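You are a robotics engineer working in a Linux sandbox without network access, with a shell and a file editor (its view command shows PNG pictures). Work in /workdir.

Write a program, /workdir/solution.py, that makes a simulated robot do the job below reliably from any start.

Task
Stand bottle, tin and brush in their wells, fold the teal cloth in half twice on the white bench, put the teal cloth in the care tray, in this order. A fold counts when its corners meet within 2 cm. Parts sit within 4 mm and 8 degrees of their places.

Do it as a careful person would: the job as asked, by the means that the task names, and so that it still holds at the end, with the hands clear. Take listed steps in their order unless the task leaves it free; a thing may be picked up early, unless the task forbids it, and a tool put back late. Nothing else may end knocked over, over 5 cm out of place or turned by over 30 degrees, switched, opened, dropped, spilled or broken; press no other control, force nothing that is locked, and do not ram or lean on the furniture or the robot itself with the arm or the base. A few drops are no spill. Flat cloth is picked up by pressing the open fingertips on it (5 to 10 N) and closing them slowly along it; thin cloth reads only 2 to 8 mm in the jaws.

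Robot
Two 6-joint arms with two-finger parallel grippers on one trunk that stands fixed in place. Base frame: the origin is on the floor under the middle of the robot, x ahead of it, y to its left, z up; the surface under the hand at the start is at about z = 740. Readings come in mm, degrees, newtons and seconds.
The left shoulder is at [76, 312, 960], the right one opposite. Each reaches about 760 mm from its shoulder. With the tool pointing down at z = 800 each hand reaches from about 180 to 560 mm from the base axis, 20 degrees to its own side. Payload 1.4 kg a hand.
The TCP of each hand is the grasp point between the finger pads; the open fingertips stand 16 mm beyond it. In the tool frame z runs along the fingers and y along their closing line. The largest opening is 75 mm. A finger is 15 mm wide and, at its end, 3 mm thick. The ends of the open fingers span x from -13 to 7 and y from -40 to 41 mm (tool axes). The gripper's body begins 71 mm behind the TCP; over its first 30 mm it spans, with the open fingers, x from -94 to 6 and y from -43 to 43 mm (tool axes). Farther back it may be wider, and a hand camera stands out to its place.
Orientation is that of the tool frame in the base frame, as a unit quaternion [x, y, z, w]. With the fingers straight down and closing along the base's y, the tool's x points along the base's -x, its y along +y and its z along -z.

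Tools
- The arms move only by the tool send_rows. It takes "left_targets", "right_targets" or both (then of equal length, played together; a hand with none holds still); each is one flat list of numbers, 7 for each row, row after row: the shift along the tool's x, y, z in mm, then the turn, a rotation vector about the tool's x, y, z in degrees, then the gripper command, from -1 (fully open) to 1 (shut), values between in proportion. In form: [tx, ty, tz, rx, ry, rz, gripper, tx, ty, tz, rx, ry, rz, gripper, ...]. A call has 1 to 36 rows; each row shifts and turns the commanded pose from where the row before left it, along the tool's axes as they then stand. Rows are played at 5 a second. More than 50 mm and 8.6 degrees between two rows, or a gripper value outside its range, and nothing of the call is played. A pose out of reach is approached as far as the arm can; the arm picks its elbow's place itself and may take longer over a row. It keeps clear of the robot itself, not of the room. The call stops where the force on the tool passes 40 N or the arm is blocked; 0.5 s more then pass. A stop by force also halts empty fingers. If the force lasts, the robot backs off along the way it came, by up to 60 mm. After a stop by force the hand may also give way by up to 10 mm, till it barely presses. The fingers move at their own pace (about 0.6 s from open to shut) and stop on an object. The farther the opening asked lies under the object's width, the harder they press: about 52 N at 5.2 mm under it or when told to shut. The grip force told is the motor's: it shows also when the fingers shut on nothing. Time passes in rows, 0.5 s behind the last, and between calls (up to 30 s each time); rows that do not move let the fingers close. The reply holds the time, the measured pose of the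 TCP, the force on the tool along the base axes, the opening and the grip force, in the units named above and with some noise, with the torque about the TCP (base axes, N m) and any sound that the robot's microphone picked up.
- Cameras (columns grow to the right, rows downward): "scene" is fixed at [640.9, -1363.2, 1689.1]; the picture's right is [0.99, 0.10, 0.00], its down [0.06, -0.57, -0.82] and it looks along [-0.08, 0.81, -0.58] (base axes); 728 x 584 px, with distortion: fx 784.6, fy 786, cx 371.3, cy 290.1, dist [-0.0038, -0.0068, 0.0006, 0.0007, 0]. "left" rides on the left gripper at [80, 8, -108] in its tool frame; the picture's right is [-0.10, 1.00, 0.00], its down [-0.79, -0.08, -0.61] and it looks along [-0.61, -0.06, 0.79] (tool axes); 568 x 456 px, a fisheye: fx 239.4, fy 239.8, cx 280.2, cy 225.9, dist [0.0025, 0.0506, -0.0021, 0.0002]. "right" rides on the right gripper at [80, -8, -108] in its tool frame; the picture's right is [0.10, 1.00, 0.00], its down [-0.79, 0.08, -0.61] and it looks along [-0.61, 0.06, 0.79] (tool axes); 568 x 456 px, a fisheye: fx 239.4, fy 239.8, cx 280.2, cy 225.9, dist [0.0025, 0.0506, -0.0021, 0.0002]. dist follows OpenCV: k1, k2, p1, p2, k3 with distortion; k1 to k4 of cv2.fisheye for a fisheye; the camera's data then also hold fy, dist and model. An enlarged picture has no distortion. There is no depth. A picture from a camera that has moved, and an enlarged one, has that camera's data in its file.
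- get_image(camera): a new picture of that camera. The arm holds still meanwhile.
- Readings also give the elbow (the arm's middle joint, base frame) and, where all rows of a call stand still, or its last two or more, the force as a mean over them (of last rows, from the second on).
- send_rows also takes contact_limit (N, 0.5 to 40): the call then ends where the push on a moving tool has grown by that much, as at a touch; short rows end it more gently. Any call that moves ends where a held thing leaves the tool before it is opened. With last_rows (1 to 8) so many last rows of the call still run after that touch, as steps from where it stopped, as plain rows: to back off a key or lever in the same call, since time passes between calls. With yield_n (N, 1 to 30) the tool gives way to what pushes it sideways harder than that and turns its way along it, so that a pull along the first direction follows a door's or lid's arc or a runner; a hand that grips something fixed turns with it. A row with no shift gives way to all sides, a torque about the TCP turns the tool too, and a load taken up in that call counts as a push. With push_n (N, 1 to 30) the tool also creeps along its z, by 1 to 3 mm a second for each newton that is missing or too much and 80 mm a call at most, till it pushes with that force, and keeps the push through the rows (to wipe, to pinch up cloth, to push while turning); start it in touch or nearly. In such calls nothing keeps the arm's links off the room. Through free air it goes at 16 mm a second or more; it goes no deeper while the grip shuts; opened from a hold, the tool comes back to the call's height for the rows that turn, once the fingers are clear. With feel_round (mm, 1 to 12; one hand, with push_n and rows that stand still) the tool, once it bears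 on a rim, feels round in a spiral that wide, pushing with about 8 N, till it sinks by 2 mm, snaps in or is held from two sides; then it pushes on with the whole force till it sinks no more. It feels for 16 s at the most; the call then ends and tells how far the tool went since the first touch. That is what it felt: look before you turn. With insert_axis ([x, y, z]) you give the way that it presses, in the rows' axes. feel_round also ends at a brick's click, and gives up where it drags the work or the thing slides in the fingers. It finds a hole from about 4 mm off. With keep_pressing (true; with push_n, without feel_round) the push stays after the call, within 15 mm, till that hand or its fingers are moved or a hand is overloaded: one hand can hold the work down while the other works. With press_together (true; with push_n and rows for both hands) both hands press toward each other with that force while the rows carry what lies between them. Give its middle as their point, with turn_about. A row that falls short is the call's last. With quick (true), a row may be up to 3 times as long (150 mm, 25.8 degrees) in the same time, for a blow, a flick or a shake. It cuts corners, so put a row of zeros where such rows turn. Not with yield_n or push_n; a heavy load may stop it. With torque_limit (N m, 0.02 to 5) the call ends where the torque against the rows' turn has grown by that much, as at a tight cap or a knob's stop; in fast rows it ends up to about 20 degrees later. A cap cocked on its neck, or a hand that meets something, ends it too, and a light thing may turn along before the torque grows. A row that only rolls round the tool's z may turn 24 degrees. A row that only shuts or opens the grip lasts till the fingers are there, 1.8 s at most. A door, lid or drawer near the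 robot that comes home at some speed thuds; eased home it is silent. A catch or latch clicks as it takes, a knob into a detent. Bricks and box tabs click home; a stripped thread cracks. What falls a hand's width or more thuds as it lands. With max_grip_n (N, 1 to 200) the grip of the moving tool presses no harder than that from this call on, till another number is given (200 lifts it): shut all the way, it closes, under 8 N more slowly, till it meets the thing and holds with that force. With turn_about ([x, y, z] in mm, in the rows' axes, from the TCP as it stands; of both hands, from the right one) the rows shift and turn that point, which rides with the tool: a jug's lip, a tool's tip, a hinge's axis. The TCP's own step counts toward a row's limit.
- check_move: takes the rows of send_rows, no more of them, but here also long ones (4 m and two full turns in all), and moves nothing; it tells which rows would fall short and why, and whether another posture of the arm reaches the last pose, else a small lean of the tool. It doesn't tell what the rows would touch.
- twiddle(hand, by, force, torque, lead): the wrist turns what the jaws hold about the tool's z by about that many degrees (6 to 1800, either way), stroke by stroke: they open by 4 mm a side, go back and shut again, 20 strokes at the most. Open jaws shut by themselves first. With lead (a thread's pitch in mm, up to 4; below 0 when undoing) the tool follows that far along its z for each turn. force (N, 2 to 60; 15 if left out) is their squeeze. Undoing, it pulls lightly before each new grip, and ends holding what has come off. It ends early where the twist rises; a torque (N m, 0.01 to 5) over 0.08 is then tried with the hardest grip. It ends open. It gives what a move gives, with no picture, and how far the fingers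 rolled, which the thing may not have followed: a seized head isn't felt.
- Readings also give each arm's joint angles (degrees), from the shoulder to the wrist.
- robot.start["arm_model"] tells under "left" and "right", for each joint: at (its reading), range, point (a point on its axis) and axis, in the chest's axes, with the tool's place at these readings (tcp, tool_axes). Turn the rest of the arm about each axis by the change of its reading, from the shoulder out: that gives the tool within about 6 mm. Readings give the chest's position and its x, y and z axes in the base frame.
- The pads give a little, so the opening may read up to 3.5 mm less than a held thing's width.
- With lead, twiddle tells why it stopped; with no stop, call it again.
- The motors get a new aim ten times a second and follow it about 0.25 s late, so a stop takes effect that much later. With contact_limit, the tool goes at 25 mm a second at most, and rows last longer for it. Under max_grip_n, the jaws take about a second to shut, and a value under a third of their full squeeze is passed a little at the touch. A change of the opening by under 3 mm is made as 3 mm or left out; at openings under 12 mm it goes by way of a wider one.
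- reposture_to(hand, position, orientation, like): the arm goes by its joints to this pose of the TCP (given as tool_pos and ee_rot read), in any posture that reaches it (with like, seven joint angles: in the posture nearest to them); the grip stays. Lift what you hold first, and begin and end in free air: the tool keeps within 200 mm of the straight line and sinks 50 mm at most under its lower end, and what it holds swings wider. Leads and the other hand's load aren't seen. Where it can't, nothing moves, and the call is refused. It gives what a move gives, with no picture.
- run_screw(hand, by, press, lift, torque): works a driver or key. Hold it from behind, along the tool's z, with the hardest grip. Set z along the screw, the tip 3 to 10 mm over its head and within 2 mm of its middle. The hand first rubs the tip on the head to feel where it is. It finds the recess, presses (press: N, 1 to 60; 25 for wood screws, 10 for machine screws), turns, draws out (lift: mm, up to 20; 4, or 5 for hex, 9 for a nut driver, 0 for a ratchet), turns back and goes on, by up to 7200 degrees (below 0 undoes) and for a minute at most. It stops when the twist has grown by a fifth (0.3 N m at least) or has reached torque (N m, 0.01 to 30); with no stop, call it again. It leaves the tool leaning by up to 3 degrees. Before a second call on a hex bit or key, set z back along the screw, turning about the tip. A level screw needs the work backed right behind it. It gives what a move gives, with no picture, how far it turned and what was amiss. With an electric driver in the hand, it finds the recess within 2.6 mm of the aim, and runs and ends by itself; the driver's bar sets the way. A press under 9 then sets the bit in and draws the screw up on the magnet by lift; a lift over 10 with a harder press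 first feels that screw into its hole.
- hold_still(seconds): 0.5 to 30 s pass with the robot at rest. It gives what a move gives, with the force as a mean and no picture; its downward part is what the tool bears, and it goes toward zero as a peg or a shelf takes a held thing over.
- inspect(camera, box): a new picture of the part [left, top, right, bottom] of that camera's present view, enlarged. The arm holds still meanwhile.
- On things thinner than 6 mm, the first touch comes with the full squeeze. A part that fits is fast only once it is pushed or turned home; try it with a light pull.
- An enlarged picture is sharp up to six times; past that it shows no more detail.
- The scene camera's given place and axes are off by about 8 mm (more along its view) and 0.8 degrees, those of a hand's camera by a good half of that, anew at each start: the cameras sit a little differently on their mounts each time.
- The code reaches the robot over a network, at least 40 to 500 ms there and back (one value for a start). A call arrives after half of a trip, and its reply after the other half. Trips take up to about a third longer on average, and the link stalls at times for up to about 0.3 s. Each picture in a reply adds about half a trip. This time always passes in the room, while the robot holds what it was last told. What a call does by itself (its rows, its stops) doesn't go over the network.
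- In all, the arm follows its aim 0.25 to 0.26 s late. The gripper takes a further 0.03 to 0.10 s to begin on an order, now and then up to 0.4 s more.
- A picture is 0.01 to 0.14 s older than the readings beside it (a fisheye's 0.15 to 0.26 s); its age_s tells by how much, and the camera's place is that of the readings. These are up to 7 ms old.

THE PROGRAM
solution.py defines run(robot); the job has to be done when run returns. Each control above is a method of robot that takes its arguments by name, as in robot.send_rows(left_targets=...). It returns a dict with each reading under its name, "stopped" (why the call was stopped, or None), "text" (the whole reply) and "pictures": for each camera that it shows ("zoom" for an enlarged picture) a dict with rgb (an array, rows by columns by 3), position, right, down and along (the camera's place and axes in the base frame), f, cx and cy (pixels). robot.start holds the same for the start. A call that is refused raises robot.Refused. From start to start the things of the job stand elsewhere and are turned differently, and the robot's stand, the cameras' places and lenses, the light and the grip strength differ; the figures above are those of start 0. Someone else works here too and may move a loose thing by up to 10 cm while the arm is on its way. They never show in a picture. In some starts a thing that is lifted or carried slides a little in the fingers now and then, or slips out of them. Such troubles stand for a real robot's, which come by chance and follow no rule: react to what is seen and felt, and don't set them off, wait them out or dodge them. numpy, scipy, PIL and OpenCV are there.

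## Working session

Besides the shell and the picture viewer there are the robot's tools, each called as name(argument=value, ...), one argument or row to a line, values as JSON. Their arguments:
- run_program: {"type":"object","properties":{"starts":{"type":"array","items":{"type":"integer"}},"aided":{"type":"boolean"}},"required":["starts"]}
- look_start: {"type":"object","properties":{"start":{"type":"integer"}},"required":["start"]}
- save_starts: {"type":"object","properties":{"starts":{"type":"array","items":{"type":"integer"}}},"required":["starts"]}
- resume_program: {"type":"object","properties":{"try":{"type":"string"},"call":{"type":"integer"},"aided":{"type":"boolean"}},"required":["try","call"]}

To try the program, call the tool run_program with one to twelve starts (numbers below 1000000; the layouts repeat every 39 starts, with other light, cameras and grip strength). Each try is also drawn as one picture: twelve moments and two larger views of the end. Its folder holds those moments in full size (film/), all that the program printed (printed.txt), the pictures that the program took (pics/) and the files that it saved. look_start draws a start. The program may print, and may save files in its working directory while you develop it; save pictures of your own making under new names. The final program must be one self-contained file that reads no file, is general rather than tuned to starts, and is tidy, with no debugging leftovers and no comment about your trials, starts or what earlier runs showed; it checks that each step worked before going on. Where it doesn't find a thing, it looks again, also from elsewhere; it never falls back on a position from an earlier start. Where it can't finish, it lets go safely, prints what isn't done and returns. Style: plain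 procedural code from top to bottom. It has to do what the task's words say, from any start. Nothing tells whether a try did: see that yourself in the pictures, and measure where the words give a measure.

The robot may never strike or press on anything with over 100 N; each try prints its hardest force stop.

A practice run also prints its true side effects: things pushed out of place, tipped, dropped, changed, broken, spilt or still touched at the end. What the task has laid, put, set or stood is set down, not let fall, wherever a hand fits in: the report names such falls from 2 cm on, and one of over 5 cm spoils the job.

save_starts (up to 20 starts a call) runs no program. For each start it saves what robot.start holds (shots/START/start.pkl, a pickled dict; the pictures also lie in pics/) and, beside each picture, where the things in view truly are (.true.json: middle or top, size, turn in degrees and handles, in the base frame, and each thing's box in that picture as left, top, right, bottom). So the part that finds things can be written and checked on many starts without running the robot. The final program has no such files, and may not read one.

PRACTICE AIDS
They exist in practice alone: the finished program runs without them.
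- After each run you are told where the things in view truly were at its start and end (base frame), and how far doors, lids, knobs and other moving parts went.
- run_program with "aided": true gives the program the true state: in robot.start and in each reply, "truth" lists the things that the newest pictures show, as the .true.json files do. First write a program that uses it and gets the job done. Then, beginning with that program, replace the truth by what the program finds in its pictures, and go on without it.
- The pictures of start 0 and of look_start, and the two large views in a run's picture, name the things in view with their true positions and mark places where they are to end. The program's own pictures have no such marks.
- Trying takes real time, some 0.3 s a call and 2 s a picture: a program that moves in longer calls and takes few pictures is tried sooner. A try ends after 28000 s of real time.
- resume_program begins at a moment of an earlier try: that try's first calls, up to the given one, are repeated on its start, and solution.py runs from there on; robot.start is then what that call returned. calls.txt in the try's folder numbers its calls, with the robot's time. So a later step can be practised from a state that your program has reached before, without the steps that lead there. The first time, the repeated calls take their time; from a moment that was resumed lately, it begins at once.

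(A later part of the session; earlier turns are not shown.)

```bash
cd /workdir && cut -c1-210 runs/088_start59/log.txt | head -120
```

```text
  #1 picture scene 
  #2 t2.5 l n8 p[ 320.2  298.3 1000.5] d[ 0.2 -1.7  0.5] dR[-0.1  0.3  0.1] F[0.5 0.9 1.3] w75.0 g0.1  
  #2 t2.5 r n8 p[ 249.9 -300.3 1000.9] d[-0.1 -0.3  0.9] dR[-0.1  0.1 -0.1] F[2.7 1.  1.8] w75.0 g0.1  
  #3 picture scene 
  #4 picture scene zoom
tray score (np.float32(0.9343629), array([ 492., -284.,    0.]))
  #5 picture scene zoom
survey 200 [  -0.    -0.    -6.4   -0.1    0.3   -0.   488.  -286.1    0. ] [ 0.9 -1.1  0.8 -0.9]
  #6 t7.1 l n7 p[406.2 145.2 917.4] d[-1.1  2.2  2.4] dR[-0.3  0.1  0. ] F[-8.8  4.  -1.2] w75.0 g0.1  
  #7 t7.9 l n1 p[406.4 144.1 917.6] d[-0.6  0.4  1.9] dR[-0.2 -0.2  0. ] F[-1.5  1.4 -0.7] w75.0 g0.1  
  #8 picture left 
  learn left before [ -3.5 -10.4   0.2] [-3.2  2.4  2.5] after [-0.  0. -0.] [-0.  0.  0.] tips 2 [-0.6 -0.6  0.1 -0.3  0.   0.   0.7 -3.7  2.2  0.  -3.4 -2.7  1.1  0.1 -0.   0. ]
  #9 t10.2 l n5 p[445.4  13.  910.4] d[-1.9 -0.1 -4.6] dR[ 0.4  0.2 -0.3] F[ 6.8 -4.6  1. ] w75.0 g0.1  
  #10 t11.1 l n1 p[445.3  13.2 909.9] d[-1.4  0.1 -3.7] dR[ 0.3  0.3 -0.2] F[ 1.6 -2.5  0.5] w75.0 g0.0  
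  #11 picture left 
  learn left before [ 1.5  0.6 -2.7] [ 0.9  0.1 -0.2] after [ 0.1 -0.2 -0.7] [ 0.1  0.  -0.1] tips 4 [-0.4 -5.4 -0.5 -0.9  0.2  0.1  1.3 -3.9  1.4  0.2 -2.5 -3.3  2.   0.  -0.6  0.1]
  #12 t15.1 l n13 p[389.  202.4 914.8] d[ 1.7 -0.7 -0.2] dR[-0.1 -0.4  0.3] F[ 1.8 -1.6  1.2] w75.0 g0.0  
  #13 t16.0 l n1 p[388.9 202.5 914.7] d[ 1.1 -0.4 -0.2] dR[-0.1 -0.3  0.2] F[ 2.1 -1.1  0.3] w75.0 g0.1  
  #14 picture left 
  learn left before [-0.7 -1.  -0. ] [-0.2 -0.2 -0.1] after [-0.7 -0.2  0.1] [-0.  -0.  -0.1] tips 6 [-1.8 -7.1  0.1 -1.1  0.2  0.1  1.1 -4.   1.2  0.1 -2.4 -2.7  1.9 -0.1 -0.5  0.1]
  #15 t18.8 l n7 p[538.2 263.2 918.1] d[1.  0.2 3.2] dR[ 0.2 -0.7 -0.4] F[-12.5  -0.1  -3.8] w75.0 g0.0  
  #16 t19.6 l n1 p[538.6 263.2 918.8] d[1.1 0.1 3. ] dR[ 0.2 -0.7 -0.3] F[-3.6 -0.2 -1.1] w75.0 g0.1  
  #17 picture left 
  learn left before [ 0.  -0.7  1.5] [-0.1 -0.1 -0.1] after [-0.1  0.   0.8] [-0.  -0.1 -0.1] tips 8 [-0.9 -6.4 -0.9 -1.  -0.1  0.1  1.3 -4.1  1.3  0.1 -2.8 -3.   2.3 -0.1 -0.5  0. ]
  #18 t23.3 l n13 p[397.7  62.8 913.2] d[ 0.3 -0.3 -1.9] dR[-0.1  0.5  0.1] F[ 8.2 -4.2  0.6] w75.0 g0.0  
  #19 t24.2 l n1 p[397.3  62.3 912.8] d[-0.2 -0.7 -1.8] dR[-0.1  0.5  0. ] F[1.  0.5 0.5] w75.0 g0.2  
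  #20 picture left 
  learn left before [1.  1.4 0.3] [-0.2 -0.1  0.3] after [0.4 1.9 0.2] [-0.1 -0.   0.2] tips 10 [ 0.1 -7.  -1.4 -1.1 -0.2  0.3  1.3 -4.   1.3  0.2 -2.3 -3.1  2.2 -0.1 -0.5  0.1]
  #21 t27.1 l n9 p[ 320.9  299.6 1000.2] d[ 1.  -0.5  0.3] dR[ 0.1 -0.   0.2] F[ 4.5 -1.4  1.7] w75.0 g0.1  
  #22 t29.7 r n10 p[411.  -74.9 916.1] d[3.7 2.1 1.1] dR[ 0.5 -0.5  0.2] F[-7.1 -5.5 -1.6] w75.0 g0.0  
  #23 t30.6 r n1 p[411.4 -74.9 916.6] d[3.  1.5 1.3] dR[ 0.4 -0.6  0.1] F[-2.4 -0.7 -0.6] w75.0 g0.1  
  #24 picture right 
  learn right before [  3.6 -16.   -1.5] [-3.2  2.9 -0.2] after [ 0.  -0.1 -0. ] [-0.  0. -0.] tips 2 [ 5.3 -6.5 -0.8 -0.7  0.3  0.3  3.4  1.2 -0.5  0.  -2.  -0.7  5.7  0.   0.1  0. ]
  #25 t33.0 r n5 p[444.3  51.4 911. ] d[-2.9 -1.5 -4.2] dR[-0.5  0.6  0.2] F[8.4 8.7 1. ] w75.0 g0.0  
  #26 t33.9 r n1 p[444.2  50.9 911. ] d[-2.1 -1.6 -3. ] dR[-0.5  0.6  0.1] F[2.1 2.2 0.6] w75.0 g0.0  
  #27 picture right 
  learn right before [-3.2 -0.9  0.2] [0.6 0.5 0.3] after [-0.1 -0.4  0. ] [0.1 0.1 0.1] tips 4 [  9.5 -14.4  -0.6   0.4   0.3   0.3   3.4   1.    0.5   0.2  -2.2  -0.4   5.8   0.1   0.1   0.1]
  #28 t37.9 r n12 p[ 386.1 -134.1  913.2] d[-1.1  3.1 -1.8] dR[-0.1 -0.3 -0.1] F[-3.8 -2.9 -1.7] w75.0 g0.0  
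  #29 t38.7 r n1 p[ 386.7 -134.7  913.6] d[-0.2  1.6 -0.9] dR[ 0.  -0.3 -0.3] F[ 0.7  0.6 -0.2] w75.0 g0.1  
  #30 picture right 
  learn right before [-0.2  4.1  3.2] [-1.   0.1 -0.1] after [-0.   0.8  1.3] [-0.2  0.1 -0. ] tips 6 [  5.3 -11.1   1.1   0.2   0.6   0.2   3.1   1.6   0.4   0.4  -3.2  -2.5   5.7  -0.4   0.5  -0. ]
  #31 t41.6 r n6 p[ 529.6 -247.7  916.2] d[ 1.8 -1.6  1.3] dR[-0.4 -0.5  0.1] F[-3.5  0.9 -0.1] w75.0 g0.0  
  #32 t42.4 r n1 p[ 529.6 -247.5  916.6] d[ 1.3 -0.9  1.3] dR[-0.3 -0.5  0. ] F[-1.8 -1.8 -1.2] w75.0 g0.0  
  #33 picture right 
  learn right before [1.6 3.2 1.4] [ 0.   0.2 -0. ] after [0.4 1.  0.9] [-0.  0. -0.] tips 8 [  8.6 -12.5  -0.1   0.6   0.2   0.4   3.4   1.7   0.9   0.5  -3.4  -2.3   6.3  -0.4   0.4  -0. ]
  #34 t46.2 r n13 p[398.7   4.5 917.8] d[1.6 1.6 2.9] dR[ 0.5 -0.2  0.3] F[-0.7  0.1  0.1] w75.0 g0.1  
  #35 t47.0 r n1 p[398.7   4.8 918. ] d[1.1 1.4 2.2] dR[ 0.5 -0.1  0.2] F[ 0.9 -0.4  0. ] w75.0 g0.1  
  #36 picture right 
  learn right before [-0.4 -1.5 -0.4] [-0.   0.1 -0.1] after [-0.7 -1.6 -0.2] [ 0.   0.1 -0.1] tips 10 [  9.3 -13.7  -1.    0.7   0.2   0.1   3.7   1.7   0.8   0.4  -3.   -1.5   6.6  -0.4   0.4   0.1]
  #37 t50.7 r n12 p[ 246.4 -301.3 1004.1] d[-3.4 -1.4  3.9] dR[ 0.1  0.7 -0. ] F[ 1.2  0.9 -0.7] w75.0 g0.1  
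  #38 picture scene zoom
  #39 picture scene 
spot bottle scene False [766. 231. 740.] 0.9217654654030232
  #40 picture scene zoom
  FIT free bottle [0.92] foot [765.4 233.1 739.6] tilt [-0.2 -1.3]  true [772.0, 242.0, 797.0] tilt 0 err [ -6.8 -10.2  -0.5]
  #41 picture scene 
spot tin scene False [560.5 402.  740. ] 0.9745223004603303
  #42 picture scene zoom
  FIT free tin [0.93] foot [561.5 400.7 739.6] tilt [0.  0.1]  true [569.0, 413.0, 756.0] tilt 0 err [ -7.5 -12.3  -0.4]
  #43 picture scene 
spot brush scene False [486.4 274.2 740. ] 0.9990278518407936
  #44 picture scene zoom
  FIT free brush [0.93] foot [488.7 265.4 748.3] tilt [1.5 0.1]  true [495.0, 292.0, 758.0] tilt 0 err [ -5.8 -26.6   8.3]
  #45 picture scene 
spot bottle scene False [764.5 231.  740. ] 0.9011346328448729
  #46 picture scene zoom
  FIT free bottle [0.92] foot [765.5 233.4 739.3] tilt [-0.2 -1.3]  true [772.0, 242.0, 797.0] tilt 0 err [-6.7 -9.8 -0.7]
PLAN bottle left 11.728764557983382 [765.5 233.4 739.3] [412.3 -12.  741.5]
  #47 t58.8 l n1 p[320.1 299.8 999.9] d[-0.1 -0.  -0.1] dR[0.1 0.1 0.2] F[ 1.8 -0.3  0.6] w75.0 g0.0  
  #48 t62.4 l n15 p[692.8 240.3 916.6] d[-2.7  1.5  1.7] dR[0.2 0.2 0.3] F[-2.5  1.7  0.6] w75.0 g0.1  
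  #49 t63.2 l n1 p[692.8 240.3 916.6] d[-1.9  1.   1.2] dR[0.1 0.2 0.2] F[-2.9  0.   0. ] w75.0 g0.2  
  #50 picture left 
  #51 picture left zoom
  FIT free bottle [0.89] foot [767.4 227.8 738.8] tilt [-0.5  0.1]  true [772.0, 242.0, 797.0] tilt 0 err [ -5.1 -14.1  -1.2]
  #52 t64.9 l n3 p[697.5 234.1 842.6] d[ 0.4 -0.6  4.7] dR[ 0.2 -0.2  0.1] F[ 2.8 -0.8  0.9] w75.0 g0.1  
  #53 t65.8 l n1 p[697.5 234.1 842.8] d[ 0.2 -0.4  3.5] dR[ 0.1 -0.2  0.1] F[-0.1  0.3  0.8] w75.0 g0.0  
  #54 picture left 
  #55 picture left zoom
  FIT free bottle [0.81] foot [766.5 227.8 738.7] tilt [-2.5  0.4]  true [772.0, 242.0, 797.0] tilt 0 err [ -8.  -13.8  -1.3]
  #56 t67.9 l n5 p[743.9 230.  806.6] d[-0.1 -0.6  1.2] dR[-0.1 -0.5 -0.1] F[-13.2   1.3   2.3] w75.0 g0.1  
  #57 t69.0 l n2 p[754.9 230.4 803.7] d[-0.6  0.7  2.6] dR[-0.1 -0.6 -0.1] F[-11.3   0.9   2.2] w75.0 g0.1  
  #58 picture left zoom
  FIT free bottle [0.75] foot [770.  226.  740.5] tilt [-1.9  0.2]  true [772.0, 242.0, 797.0] tilt 0 err [ -3.9 -15.8   0.5]
  #59 t70.2 l n1 p[759.9 227.1 804.6] d[-0.2  0.2  3.5] dR[-0.1 -0.7 -0.2] F[-9.6  0.2  0.9] w75.0 g0.1  
  #60 t71.9 l n1 p[759.8 227.1 804.9] d[-0.2  0.2  3.8] dR[-0.2 -0.3 -0.2] F[-1.   0.6  1. ] w38.6 g56.1  
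  #61 t73.6 l n5 p[752.1 227.3 815.3] d[ -7.4   0.3 -20.6] dR[0.2 2.5 0. ] F[ 8.1  0.1 -3. ] w38.6 g55.7  
  #62 t74.8 l n3 p[751.3 227.5 832.7] d[ -8.2   0.5 -23.8] dR[ 0.3  2.9 -0.1] F[ 2.1 -0.9 -1.3] w38.6 g56.6  
  #63 picture left zoom
  #64 picture left zoom
  FIT held bottle [0.64, 0.66] foot [754.5 227.6 767.7] tilt [3.  0.1] change [-3.2  0.6 -0.5] [-0.2  1.6 -0. ] true [763.0, 243.0, 823.0] tilt 3 err [ -5.5 -15.3   1.7]
  #65 t78.1 l n6 p[708.1 199.8 838.6] d[ -7.3   2.2 -21.1] dR[0.4 3.  0.3] F[ 2.  -0.4 -2.2] w38.6 g55.8  
  #66 t79.9 l n6 p[620.2 140.5 841.3] d[ -7.    1.7 -18.5] dR[0.7 3.1 0.4] F[ 2.2  0.6 -2.4] w38.6 g55.9  
  #67 t81.8 l n6 p[532.5  82.3 845.5] d[ -6.4   2.3 -14.2] dR[ 1.   2.7 -0. ] F[ 3.7 -1.9 -1.8] w38.6 g56.3  
  #68 t83.6 l n6 p[443.6  26.3 846.9] d[ -7.1   5.1 -14.3] dR[1.4 2.1 0. ] F[ 1.9 -0.8 -2.4] w38.6 g55.6  
  #69 t85.1 l n4 p[400.9  -4.5 849.6] d[ -5.6   3.7 -11.7] dR[ 1.5  1.8 -0.2] F[ 2.8 -1.8 -2.6] w38.6 g55.6  
  #70 t86.2 l n2 p[408.   -8.3 842. ] d[-4.4  3.7 -6.8] dR[ 1.1  1.6 -0.4] F[0.  0.2 0.6] w38.6 g56.2  
  #71 picture left 
  #72 picture left zoom
  #73 picture left zoom
  FIT held bottle [0.62, 0.74] foot [412.4 -11.9 778.9] tilt [ 0.1 -0.3] change [-1.3 -0.4  1.6] [0.4 0.6 0.1] true [418.0, 1.0, 835.0] tilt 1 err [ -5.5 -13.2   0.9]
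  #74 t89.2 l n5 p[406.4  -8.7 812.8] d[-5.8  2.9 -8.4] dR[ 1.1  1.3 -0.2] F[-0.6  1.5  0.7] w38.6 g55.5  
  #75 t90.1 l n1 p[407.   -7.3 808.5] d[-6.7  3.6 -8.4] dR[1.2 1.3 0.1] F[-2.7  0.9 -2.1] w38.6 g55.9  
  #76 t91.1 l n2 p[408.5  -8.2 804.7] d[-5.2  2.7 -5.2] dR[ 0.8  0.9 -0. ] F[-2.4 -0.3  4.1] w38.6 g55.6 {'contact_limit': 25} 
  #77 t92.1 l n2 p[407.9  -9.2 805. ] d[-0.6 -1.   1.8] dR[-0.3 -0.2 -0.1] F[ 1.1 -1.2 -0.7] w38.6 g56.4  
  #78 t93.4 l n2 p[407.8  -9.  805.2] d[-0.7 -0.8  2. ] dR[-0.3 -0.2 -0.1] F[ 1.3 -1.2  1.5] w53.6 g0.0  
  #79 t95.4 l n7 p[360.9  31.7 837.7] d[ 0.3 -1.1 -2.2] dR[-0.1 -0.1  0.3] F[ 1.2 -2.3 -1.8] w53.6 g0.1  
PLAN bottle right 25.17337293728704 [413.4 -12.4 741.5] [ 598.  -204.5  744. ]
  #80 t100.8 l n14 p[319.1 298.7 997.2] d[-0.8 -1.3 -2.8] dR[-0.2  0.3 -0.3] F[-4.9 -0.4 -4.6] w53.6 g0.0  
  #81 t101.6 r n1 p[ 246.4 -301.7 1003.6] d[-2.4 -1.4  2.2] dR[-0.1  0.5 -0.1] F[ 0.6  0.7 -0.4] w75.0 g0.0  
  #82 t104.9 r n13 p[385.2 -37.9 915.4] d[-1.4 -3.8  0.4] dR[-0.   0.1 -0.4] F[-1.9 -0.7  0. ] w75.0 g0.1  
  #83 t105.8 r n1 p[385.2 -37.9 915.5] d[-1.  -2.6  0.4] dR[-0.   0.1 -0.2] F[-0.7 -2.1 -0.9] w75.0 g0.0  
  #84 picture right 
  #85 picture right zoom
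  FIT free bottle [0.92] foot [412.8 -10.9 741.5] tilt [-0.5 -0.4]  true [421.0, 0.0, 798.0] tilt 0 err [ -8.7 -11.3   0.5]
  #86 t107.2 r n2 p[386.9 -32.6 876.4] d[1.3 0.4 2.7] dR[ 0.1 -0.1 -0.1] F[0.2 0.8 1.9] w75.0 g0.1  
  #87 t108.1 r n1 p[386.8 -32.6 876.6] d[0.8 0.3 2.1] dR[ 0.1 -0.1 -0.1] F[ 0.8 -0.9  1.2] w75.0 g0.1  
  #88 picture right 
  #89 picture right zoom
  FIT free bottle [0.96] foot [412.3 -10.7 741.6] tilt [-0.4 -0.4]  true [421.0, 0.0, 798.0] tilt 0 err [ -9.1 -11.1   0.6]
  #90 t110.4 r n6 p[401.8 -19.4 818.7] d[-1.5 -1.7 -0.7] dR[-0.1  0.3 -0.1] F[-2.2 -1.8  1.1] w75.0 g0.0  
```

```bash
cd /workdir && cut -c1-200 runs/088_start39/log.txt | grep -E "PLAN|short|seated|well|spot|FAILED" | head -80
```

```text
spot bottle scene False [351. 332. 740.] 0.9078918636863278
spot tin scene False [500.5 267.  740. ] 0.9709772720536985
spot brush scene False [597.2 288.  740. ] 0.9958822981511186
spot bottle scene False [350.5 333.  740. ] 0.9031904653134752
PLAN bottle left 25.240699053142585 [351.2 333.5 740.1] [394.2 -19.1 741.5]
PLAN bottle right 25.095354233602595 [393.9 -19.8 741.5] [ 591.  -246.9  744. ]
  FIT well bottle [0.82] foot [ 591.2 -249.4  746.2] tilt [-0.1  0.3] change [-2.5 -0.2  2.2] [-0.1  0.3  0. ] 
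short 4.152094964182879 [ 0.7  0.  -2.4]
seated? [-0.4  1.8  0. ] -0.9399034087995233 [ 0.3  0.2 -0.1]
spot tin scene False [500.5 267.  740. ] 0.9647284084216698
PLAN tin left 25.70377634630032 [502.1 266.2 739.8] [394.2 -19.1 741.5]
PLAN tin right 23.038518885512968 [395.4 -21.2 741.5] [ 591.5 -304.9  744. ]
  FIT well tin [0.91] foot [ 591.8 -305.9  744.3] tilt [-0.  -0.2] change [-1.  -0.3  0.3] [-0.  -0.2 -0. ] 
short 1.1424386704547942 [-0.4  0.5  1.1]
seated? [-0.1  0.5  0. ] 0.5942488374151935 [0.  0.1 0.1]
spot brush scene False [597.2 288.  740. ] 0.9977696303649236
PLAN brush left 24.29630016901068 [597.6 291.8 740.3] [439.2 -94.1 741.5]
PLAN brush right 9.614155804813084 [440.7 -94.7 741.5] [ 592.3 -386.4  744. ]
  FIT well brush [0.46] foot [ 592.7 -393.9  748.1] tilt [-0.   0.1] change [-7.5 -0.4  4.1] [-0.   0.1  0.4] 
PLAN brush right 9.60571918336333 [397.2  12.6 741.5] [ 592.3 -386.5  744. ]
  FIT well brush [0.41] foot [ 593.  -394.2  747.7] tilt [-0.   0.1] change [-7.8 -0.6  3.7] [-0.   0.1 -0.3] 
PLAN brush right 9.60632074328203 [395.2 -93.2 741.5] [ 592.3 -386.5  744. ]
  FIT well brush [0.92] foot [ 593.3 -390.7  748.4] tilt [-0.   0.1] change [-4.3 -0.9  4.4] [-0.   0.1 -0.1] 
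short 2.8914133254839953 [-0.4 -0.1  2.9]
seated? [-1.1  2.   0. ] 0.5055861857636046 [0.2 2.4 0.1]
```

```bash
cd /workdir && cut -c1-200 runs/088_start59/log.txt | grep -E "PLAN|short|seated|well|spot|FAILED" | head -80; grep -n "FIT well brush" -B6 runs/088_start39/log.txt | cut -c1-220
```

```text
spot bottle scene False [766. 231. 740.] 0.9217654654030232
spot tin scene False [560.5 402.  740. ] 0.9745223004603303
spot brush scene False [486.4 274.2 740. ] 0.9990278518407936
spot bottle scene False [764.5 231.  740. ] 0.9011346328448729
PLAN bottle left 11.728764557983382 [765.5 233.4 739.3] [412.3 -12.  741.5]
PLAN bottle right 25.17337293728704 [413.4 -12.4 741.5] [ 598.  -204.5  744. ]
  FIT well bottle [0.77] foot [ 597.7 -207.3  745.6] tilt [-0.   0.1] change [-2.8  0.3  1.6] [-0.   0.1 -0. ] 
short 3.868691078769075 [ 0.4 -1.  -1.1]
seated? [-0.7  0.7  0. ] -0.859526020984049 [-0.1  0.3 -0.9]
spot tin scene False [560.5 402.  740. ] 0.9706167606903123
PLAN tin left 25.682131843807795 [561.5 400.7 739.6] [412.3 -12.  741.5]
PLAN tin left 25.7181884799482 [553.  345.7 739.5] [412.3 -12.  741.5]
PLAN tin left 25.708443122697243 [546.3 345.7 740.2] [412.3 -12.  741.5]
spot tin left False [566.1 294.9 740. ] 0.9305583243276557
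PLAN tin left 25.70166897669317 [567.8 294.5 739.2] [412.3 -12.  741.5]
PLAN tin right 23.230894304577358 [416.1 -14.4 741.5] [ 598.  -262.5  744. ]
  FIT well tin [0.93] foot [ 598.4 -266.   743.9] tilt [ 0.  -0.1] change [-3.6 -0.4 -0.1] [ 0.  -0.1 -0. ] 
short -0.12244412872507837 [ 0.1  0.9 -0.1]
seated? [2.2 1.3 0. ] 1.3332940785644496 [-0.  -0.1 -0.3]
spot brush scene False [486.  274.5 740. ] 0.9990278518407936
PLAN brush left 23.97451182566497 [488.2 269.1 746. ] [412.3 -12.  741.5]
PLAN brush right 13.187258203969934 [411.3 -12.3 741.5] [ 598.1 -344.   744. ]
  FIT well brush [0.95] foot [ 600.4 -348.8  747.1] tilt [0.  0.2] change [-4.8 -2.3  3.1] [ 0.   0.2 -0.1] 
short 2.911071576158406 [-0.   0.1  2.9]
seated? [ 2.5 -2.   0. ] 1.4552807790415727 [ 0.1  2.1 -0.2]
315-  #245 t330.2 r n5 p[ 586.2 -385.   818.5] d[-2.8  0.8 -5.3] dR[-0.2  0.3 -0. ] F[-10.    0.6  -0.4] w30.0 g52.2  
316-  #246 t331.3 r n1 p[ 589.5 -386.6  818. ] d[-2.2  0.1 -3. ] dR[-0.3  0.3 -0.2] F[-14.5  -0.8  -0.7] w30.0 g52.4  
317-  #247 picture right 
318-  #248 picture right zoom
319-  FIT held brush [1.0, 1.0] foot [ 593.3 -389.6  783.6] tilt [-5.7  2.7] change [-2.3 -0.5  1.2] [0.2 1.6 0.2] true [603.0, -381.0, 798.0] tilt 6 err [-11.5  -7.8   3.5]
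320-  #249 picture right zoom
321:  FIT well brush [0.46] foot [ 592.7 -393.9  748.1] tilt [-0.   0.1] change [-7.5 -0.4  4.1] [-0.   0.1  0.4] 
--
368-  #288 t401.0 r n7 p[ 589.7 -386.   821.3] d[ 0.2 -0.5 -0.8] dR[-0.4 -0.1 -0.2] F[-14.2   0.7  -1. ] w30.4 g51.2  
369-  #289 t402.0 r n1 p[ 589.9 -385.5  815.3] d[ 0.6 -0.5  0.7] dR[-0.5  0.2  0.1] F[2.6 0.3 0.9] w30.4 g51.6  
370-  #290 picture right 
371-  #291 picture right zoom
372-  FIT held brush [1.0, 1.0] foot [ 592.6 -389.2  783.3] tilt [-5.2  2.6] change [-2.7 -0.3  1.8] [0.4 1.6 0.1] true [603.0, -380.0, 798.0] tilt 6 err [-12.   -8.4   3.2]
373-  #292 picture right zoom
374:  FIT well brush [0.41] foot [ 593.  -394.2  747.7] tilt [-0.   0.1] change [-7.8 -0.6  3.7] [-0.   0.1 -0.3] 
--
421-  #331 t461.9 r n6 p[ 587.6 -384.9  815.9] d[-1.6  0.7 -5.3] dR[ 0.1  0.4 -0.2] F[ 6.9  0.2 -0.4] w30.0 g52.6  
422-  #332 t462.9 r n1 p[ 590.7 -385.6  816. ] d[-0.2  0.7 -2.2] dR[-0.1  0.3  0.1] F[6.4 0.8 0.7] w30.0 g51.8  
423-  #333 picture right 
424-  #334 picture right zoom
425-  FIT held brush [1.0, 1.0] foot [ 593.4 -388.4  784.8] tilt [-5.9  2.9] change [-1.8  0.2  1.7] [0.1 1.8 0.1] true [603.0, -379.0, 799.0] tilt 6 err [-11.4  -8.4   3.6]
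426-  #335 picture right zoom
427:  FIT well brush [0.92] foot [ 593.3 -390.7  748.4] tilt [-0.   0.1] change [-4.3 -0.9  4.4] [-0.   0.1 -0.1] 
```

```bash
cd /workdir && cat src/e_things.py
```

```text
# ---------------------------------------------------------------- bottle, tin, brush and their wells in pictures

def lathe(profile):
    return np.array([r * along(a) + z * UP for r, z in profile for a in range(0, 360, 6)])


def brush_back(hx=40.0, hy=15.4, bottom=16.3, top=36.0, r=5.3):
    ball = [np.cos(np.radians(e)) * along(a) + np.sin(np.radians(e)) * UP for a in range(0, 360, 15) for e in range(-90, 91, 15)]
    middles = [[sx * (hx - r), sy * (hy - r), z] for sx in (-1, 1) for sy in (-1, 1) for z in (bottom + r, top - r)]
    return (np.array(middles)[:, None] + r * np.array(ball)).reshape(-1, 3)


def share(c, i, j):
    return (c[..., i] - c[..., j]) / (c[..., i] + c[..., j] + 0.06)


def lid_shade(c):
    return np.sqrt(np.maximum(share(c, 0, 1), 0.0) + 0.03)


def wood_shade(c):
    redness = np.maximum(share(c, 0, 1) - 1.3 * share(c, 1, 2), 0.0)
    return np.maximum(share(c, 0, 2) - 2 * redness, 0.0)


def cap_shade(c):
    return 0.5 * share(c, 1, 0) - 0.6 * np.sqrt(c[..., 2])


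def body_shade(c):
    return np.sqrt(c[..., 0])


# The parts of each thing that stand out: their points, what rises toward their inside, and up to which height their outline shows.
PARTS = {'bottle': [(lathe([(11.8, 96.1), (11.8, 112.7), (10.5, 114.0)]), cap_shade, 200),
                    (lathe([(19.3, 0.0), (20.3, 1.0), (20.3, 72.0)]), body_shade, 71)],
         'tin': [(lathe([(22.0, 32.0)]), lid_shade, 200), (lathe([(23.2, 0.7), (23.2, 20.0)]), body_shade, 19)],
         'brush': [(brush_back(), wood_shade, 200)]}
TIN_FROM_BELOW = [(lathe([(23.2, 0.7), (24.0, 21.0), (24.0, 31.0)]), body_shade, 200)]


def is_green(c):
    return (share(c, 1, 0) > 0.1) & (share(c, 1, 2) > 0.0)


def is_pale(c):
    return (np.abs(share(c, 0, 1)) < 0.09) & (np.abs(share(c, 1, 2)) < 0.09) & (c[..., 1] > 0.4)


def is_red(c):
    return (share(c, 0, 1) > 0.1) & (share(c, 0, 1) > 1.6 * share(c, 1, 2))


def is_wood(c):
    return (share(c, 1, 2) > 0.09) & (share(c, 0, 1) > 0.05) & (share(c, 0, 1) < 1.6 * share(c, 1, 2))


def is_plain(c):
    return share(c, 0, 2) < 0.1


def hoops(rings, hx=0.0, hy=0.0):
    """Points and normals on rings (radius, height, slope of the normal) round a level rectangle."""
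    points, normals = [], []
    for r, z, slope in rings:
        ring, inward = rounded_box(hx + r, hy + r, r, max(r / 2.5, hx / 4))
        points.append(ring + z * UP)
        normals.append(np.sin(np.radians(slope)) * UP - np.cos(np.radians(slope)) * inward)
    return np.concatenate(points), np.concatenate(normals)


# The patches of colour on and round each thing: points, normals, colour, and the share of them that has it.
PATCHES = {'bottle': [(*hoops([(7, 114, 90), (11.8, 100, 0), (11.8, 109, 0)]), is_green, 1.0),
                      (*hoops([(19, 79, 25), (16.5, 85, 35)]), is_pale, 1.0),
                      (*hoops([(20.3, 65, 0)]), is_green, 0.4), (*hoops([(20, 6, 0), (20, 20, 0)]), is_pale, 0.9)],
           'tin': [(*hoops([(11, 32, 90), (19, 32, 90)]), is_red, 1.0), (*hoops([(32, 32, 90)]), is_plain, 0.8)],
           'brush': [(*hoops([(2, 36, 90), (9, 36, 90), (15, 22, 0), (15, 30, 0)], 25), is_wood, 1.0),
                     (*hoops([(42, 30, 90)], 25), is_plain, 0.8)]}


def rests(name, toppled):
    """The ways in which a thing may rest: its foot from the point under its middle, and its axes."""
    if not toppled:
        return [standing(np.zeros(3), yaw) for yaw in (range(0, 180, 10) if name == 'brush' else [0])]
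    turns = [rotv([0, 0, yaw]) @ rotv([90, 0, 0]) for yaw in range(0, 360, 10)]
    return [(THICKNESS[name] / 2 * UP - R[:, 2] * BLOCKS[name][-1][4] / 2, R) for R in turns]


def spot_thing(cam, name, places, toppled=False):
    """The pose at one of these places that best explains the colours of a picture, and how well (0 to 1)."""
    masks = [test(colours(cam)).astype(np.float32) for _, _, test, _ in PATCHES[name]]
    hidden = hand_mask(cam) if 'hand' in cam else np.zeros(masks[0].shape, np.uint8)
    best = None, 0.0
    for foot, R in rests(name, toppled):
        uv = project(cam, places + foot + R @ PATCHES[name][0][0].mean(0))
        keep = in_view(cam, uv)
        keep[keep] = masks[0][uv[keep, 1].astype(int), uv[keep, 0].astype(int)] > 0
        feet = places[keep][:30000] + foot
        score = np.ones(len(feet))
        for (points, normals, _, enough), mask in zip(PATCHES[name], masks):
            if len(feet):
                world = feet[:, None] + points @ R.T
                uv = project(cam, world)
                faced = np.sum(unit(cam['position'] - world) * (normals @ R.T), 2) > 0.25
                shown = faced & in_view(cam, uv) & (sample(hidden, uv) == 0)
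                part = ((sample(mask, uv) * shown).sum(1) + 0.5 * enough) / (0.6 * shown.sum(1) + 0.4 * faced.sum(1) + 0.5)
                score *= faced.any(1) * (0.97 * np.minimum(part / enough, 1.0) + 0.03 * part)
                feet, score = feet[score > 0.25], score[score > 0.25]
        if len(feet) and score.max() > best[1]:
            peak = (score > score.max() - 0.02) & (norm(feet - feet[np.argmax(score)]) < 10)
            best = (feet[peak].mean(0), R), score.max()
    return best


def silhouette(cam, pose, points, count=90):
    """Points on the outline of a convex part, in its own frame, with their pixels and inward normals."""
    uv = project(cam, points @ pose[1].T + pose[0])
    hull = cv2.convexHull(uv.astype(np.float32), returnPoints=False)[:, 0]
    hull = np.r_[hull, hull[0]]
    arc = np.r_[0, np.cumsum(norm(np.diff(uv[hull], axis=0)))]
    marks = np.linspace(0, arc[-1], count, endpoint=False)
    local = np.stack([np.interp(marks, arc, points[hull, i]) for i in range(3)], -1)
    uv = project(cam, local @ pose[1].T + pose[0])
    t = unit(np.roll(uv, -1, 0) - np.roll(uv, 1, 0))
    n = np.stack([-t[:, 1], t[:, 0]], -1)
    return local, uv, n * np.sign(np.sum((uv.mean(0) - uv) * n))


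def shifted(pose, x, axes, pivot):
    """The pose shifted by x[:3] and turned about pivot by x[3:], both along axes."""
    turn = rotv(axes @ x[3:])
    return pivot + turn @ (pose[0] - pivot) + axes @ x[:3], turn @ pose[1]


def fit_edges(cam, pose, edges, spread, axes, pivot, reaches):
    """Fits a pose to what edges finds. Gives it and the share of the edges in view that agree."""
    scale = cam['f'] / norm(pivot - cam['position'])
    x, agree = np.zeros(6), 0.0

    def misfit(x):
        p, R = shifted(pose, x, axes, pivot)
        return np.r_[np.sum((project(cam, local @ R.T + p) - hits) * n, 1) / blur, 2 * x / spread]
    for reach in reaches:
        local, hits, n, sought = edges(shifted(pose, x, axes, pivot), max(reach * scale, 1.5))
        if len(local) < 15:
            return pose, 0.0
        blur = max(0.5, reach * scale / 4)
        fit = least_squares(misfit, x, loss=robust(len(local)), x_scale=spread, max_nfev=20)
        x, agree = fit.x, np.sum(np.abs(fit.fun[:-6]) < 2) / sought
    return shifted(pose, x, axes, pivot), agree


def robust(count):
    """A loss that forgives outliers among the first residuals, but not among the rest."""
    def loss(z):
        out = np.array([np.log1p(z), 1 / (1 + z), -1 / (1 + z) ** 2])
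        out[:, count:] = z[count:], np.ones(len(z) - count), np.zeros(len(z) - count)
        return out
    return loss


def fit_thing(cam, name, pose, spread, axes=np.eye(3), pivot=None, reaches=(5, 3, 1.5, 0.8), sunk=-1.0):
    """Fits a thing's pose to its outline, of which what lies under sunk is hidden. Gives it and the share that agrees."""
    parts = TIN_FROM_BELOW if name == 'tin' and (cam['position'] - pose[0]) @ pose[1][:, 2] < 38 else PARTS[name]
    shades = [shade(colours(cam)) for _, shade, _ in parts]

    def edges(pose, reach):
        found, sought = [], 0
        for (points, shade, top), image in zip(parts, shades):
            local, uv, n = silhouette(cam, pose, points)
            hits, rise = steepest(cam, image, uv, n, reach, either=shade is body_shade)
            shown = (local[:, 2] < top) & (local[:, 2] > sunk) & in_view(cam, uv) & ~behind_hand(cam, uv)
            ok = shown & (rise > 0.014)
            found.append((local[ok], hits[ok], n[ok]))
            sought += shown.sum()
        return (*(np.concatenate(column) for column in zip(*found)), max(sought, 45))
    pivot = pose[0] + 0.5 * BLOCKS[name][-1][4] * pose[1][:, 2] if pivot is None else pivot
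    return fit_edges(cam, pose, edges, np.asarray(spread, float), axes, pivot, reaches)


def well_of(name):
    """The pose of a thing that stands in its well."""
    return standing(in_tray(S['tray'], [*WELLS[name][:2], 4.0]), S['tray'][2] + 90)


def covers(cam, name, pose):
    """The part of a picture that a thing at pose covers."""
    mask = np.zeros(cam['rgb'].shape[:2], np.uint8)
    uv = project(cam, (thing_points(name) * [1.06, 1.06, 1.02] - 0.5 * UP) @ pose[1].T + pose[0])
    return cv2.fillConvexPoly(mask, cv2.convexHull(np.round(uv).astype(np.int32)), 1)


def rim_of(name):
    """Points on both edges of a well's rim, in the tray's frame, and the directions in which the rim lies from them."""
    x, y, z, hx, hy, r = WELLS[name]
    rim, inward = rounded_box(hx, hy, r, 2.5)
    return np.r_[rim, rim + (1.7 if name == 'brush' else 2.55) * inward] + [x, y, z], np.r_[inward, -inward]


def tray_ridges():
    """The same for all the light ridges of the tray."""
    wall, inward = rounded_box(TRAY_HALF[0] - 5, TRAY_HALF[1] - 5, 7.0, 2.5)
    divider = np.array([[77.5, y, 24.0] for y in np.arange(-104, 105, 2.5)])
    parts = [rim_of(name) for name in WELLS] + [(wall + 23.5 * UP, -inward), (divider, np.tile([-1.0, 0, 0], (len(divider), 1)))]
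    return [np.concatenate(column) for column in zip(*parts)]


def fit_well(cam, name, hidden, guess, span):
    """The pose of a well within span of guess, from the light ridge of its rim, and the share of the rim that agrees."""
    light = np.log(cv2.GaussianBlur(colours(cam).mean(2), (0, 0), 0.8) + 0.03)
    hidden, well = hidden | hand_mask(cam), well_of(name)

    def shows(uv):
        return in_view(cam, uv) & (sample(hidden, uv) == 0)
    points, toward = tray_ridges()
    near = (norm(points[:, :2] - WELLS[name][:2]) < 62) & shows(project(cam, in_tray(S['tray'], points)))
    if near.sum() < 30:
        return well, 0.0
    shifts = np.concatenate([level_grid(guess - well[0] + z * UP, (span, span), 0.6).reshape(-1, 1, 3) for z in (-2.0, 0.0, 2.0)])
    on, off = (project(cam, in_tray(S['tray'], points[near] + d * toward[near]) + shifts) for d in (0.9, -0.9))
    shown = shows(on) & shows(off)
    rises = np.tanh(3 * (sample(light, on) - sample(light, off))) * shown
    score, shifts = rises.sum(1) / (shown.sum(1) + 0.2 * near.sum()), shifts[:, 0]
    points, toward = rim_of(name)
    local, toward = (in_tray(S['tray'], points) - well[0]) @ well[1], toward @ rotv([0, 0, 90])

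    def edges(pose, reach):
        points = local @ pose[1].T + pose[0]
        hits, n, rise = edge_search(cam, light, points, np.cross(toward, UP) @ pose[1].T, toward @ pose[1].T, reach)
        shown = shows(project(cam, points))
        ok = shown & (rise > 0.008)
        return local[ok], hits[ok], n[ok], max(shown.sum(), 50)
    fits, sight_line = [], unit(well[0] - cam['position'])
    for _ in range(5 if span > 5 else 2):
        shift = shifts[np.argmax(score)]
        fits.append(fit_edges(cam, (well[0] + shift, well[1]), edges, np.array([4, 4, 3, 0.7, 0.7, 2.0]), np.eye(3),
                              well[0] + local.mean(0)[2] * UP, (1.5, 1.0, 0.6)))
        score[norm(np.cross(shifts - shift, sight_line)) < 2.2] = -np.inf
    return max(fits, key=lambda f: f[1])
```

```bash
cd /workdir && ls runs/088_start39/pics | tail -50 | tr '\n' ' '; cat dev/mont.py
```

```text
308_zoom.json 308_zoom.png 312_right.json 312_right.png 313_zoom.json 313_zoom.png 316_zoom.json 316_zoom.png 321_zoom.json 321_zoom.png 329_right.json 329_right.png 330_zoom.json 330_zoom.png 331_zoom.json 331_zoom.png 332_zoom.json 332_zoom.png 340_right.json 340_right.png 341_zoom.json 341_zoom.png 349_zoom.json 349_zoom.png 353_right.json 353_right.png 354_zoom.json 354_zoom.png 358_right.json 358_right.png 359_zoom.json 359_zoom.png 362_zoom.json 362_zoom.png 367_zoom.json 367_zoom.png 375_right.json 375_right.png 376_zoom.json 376_zoom.png 377_zoom.json 377_zoom.png 383_zoom.json 383_zoom.png 387_right.json 387_right.png 388_zoom.json 388_zoom.png 390_scene.json 390_scene.png import sys,cv2,numpy as np
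d=sys.argv[1]; names=sys.argv[2].split(','); w=int(sys.argv[3]) if len(sys.argv)>3 else 400; cols=1600//w
ims=[]
for n in names:
    i=cv2.imread(f'{d}/pics/{n}.png'); k=min(w/i.shape[1],w*.8/i.shape[0]); im=np.zeros((int(w*.8),w,3),np.uint8)
    j=cv2.resize(i,(int(i.shape[1]*k),int(i.shape[0]*k)),interpolation=cv2.INTER_AREA); im[:j.shape[0],:j.shape[1]]=j[:im.shape[0],:im.shape[1]]
    cv2.putText(im,n,(4,18),0,.6,(0,0,255),2); ims.append(im)
while len(ims)%cols: ims.append(ims[0]*0)
cv2.imwrite('/workdir/dev/m.png',np.vstack([np.hstack(ims[i:i+cols]) for i in range(0,len(ims),cols)]))
```

```bash
cd /workdir && ls runs/088_start39/pics | grep png | tail -45 | head -25 | tr '\n' ' '; python3 dev/mont.py runs/088_start39 329_right,332_zoom,375_right,377_zoom 700
```

```text
229_left.png 230_zoom.png 234_zoom.png 239_zoom.png 247_left.png 248_zoom.png 260_right.png 261_zoom.png 264_right.png 265_zoom.png 268_zoom.png 275_zoom.png 282_right.png 283_zoom.png 284_zoom.png 285_zoom.png 293_right.png 294_zoom.png 303_zoom.png 307_right.png 308_zoom.png 312_right.png 313_zoom.png 316_zoom.png 321_zoom.png 
```

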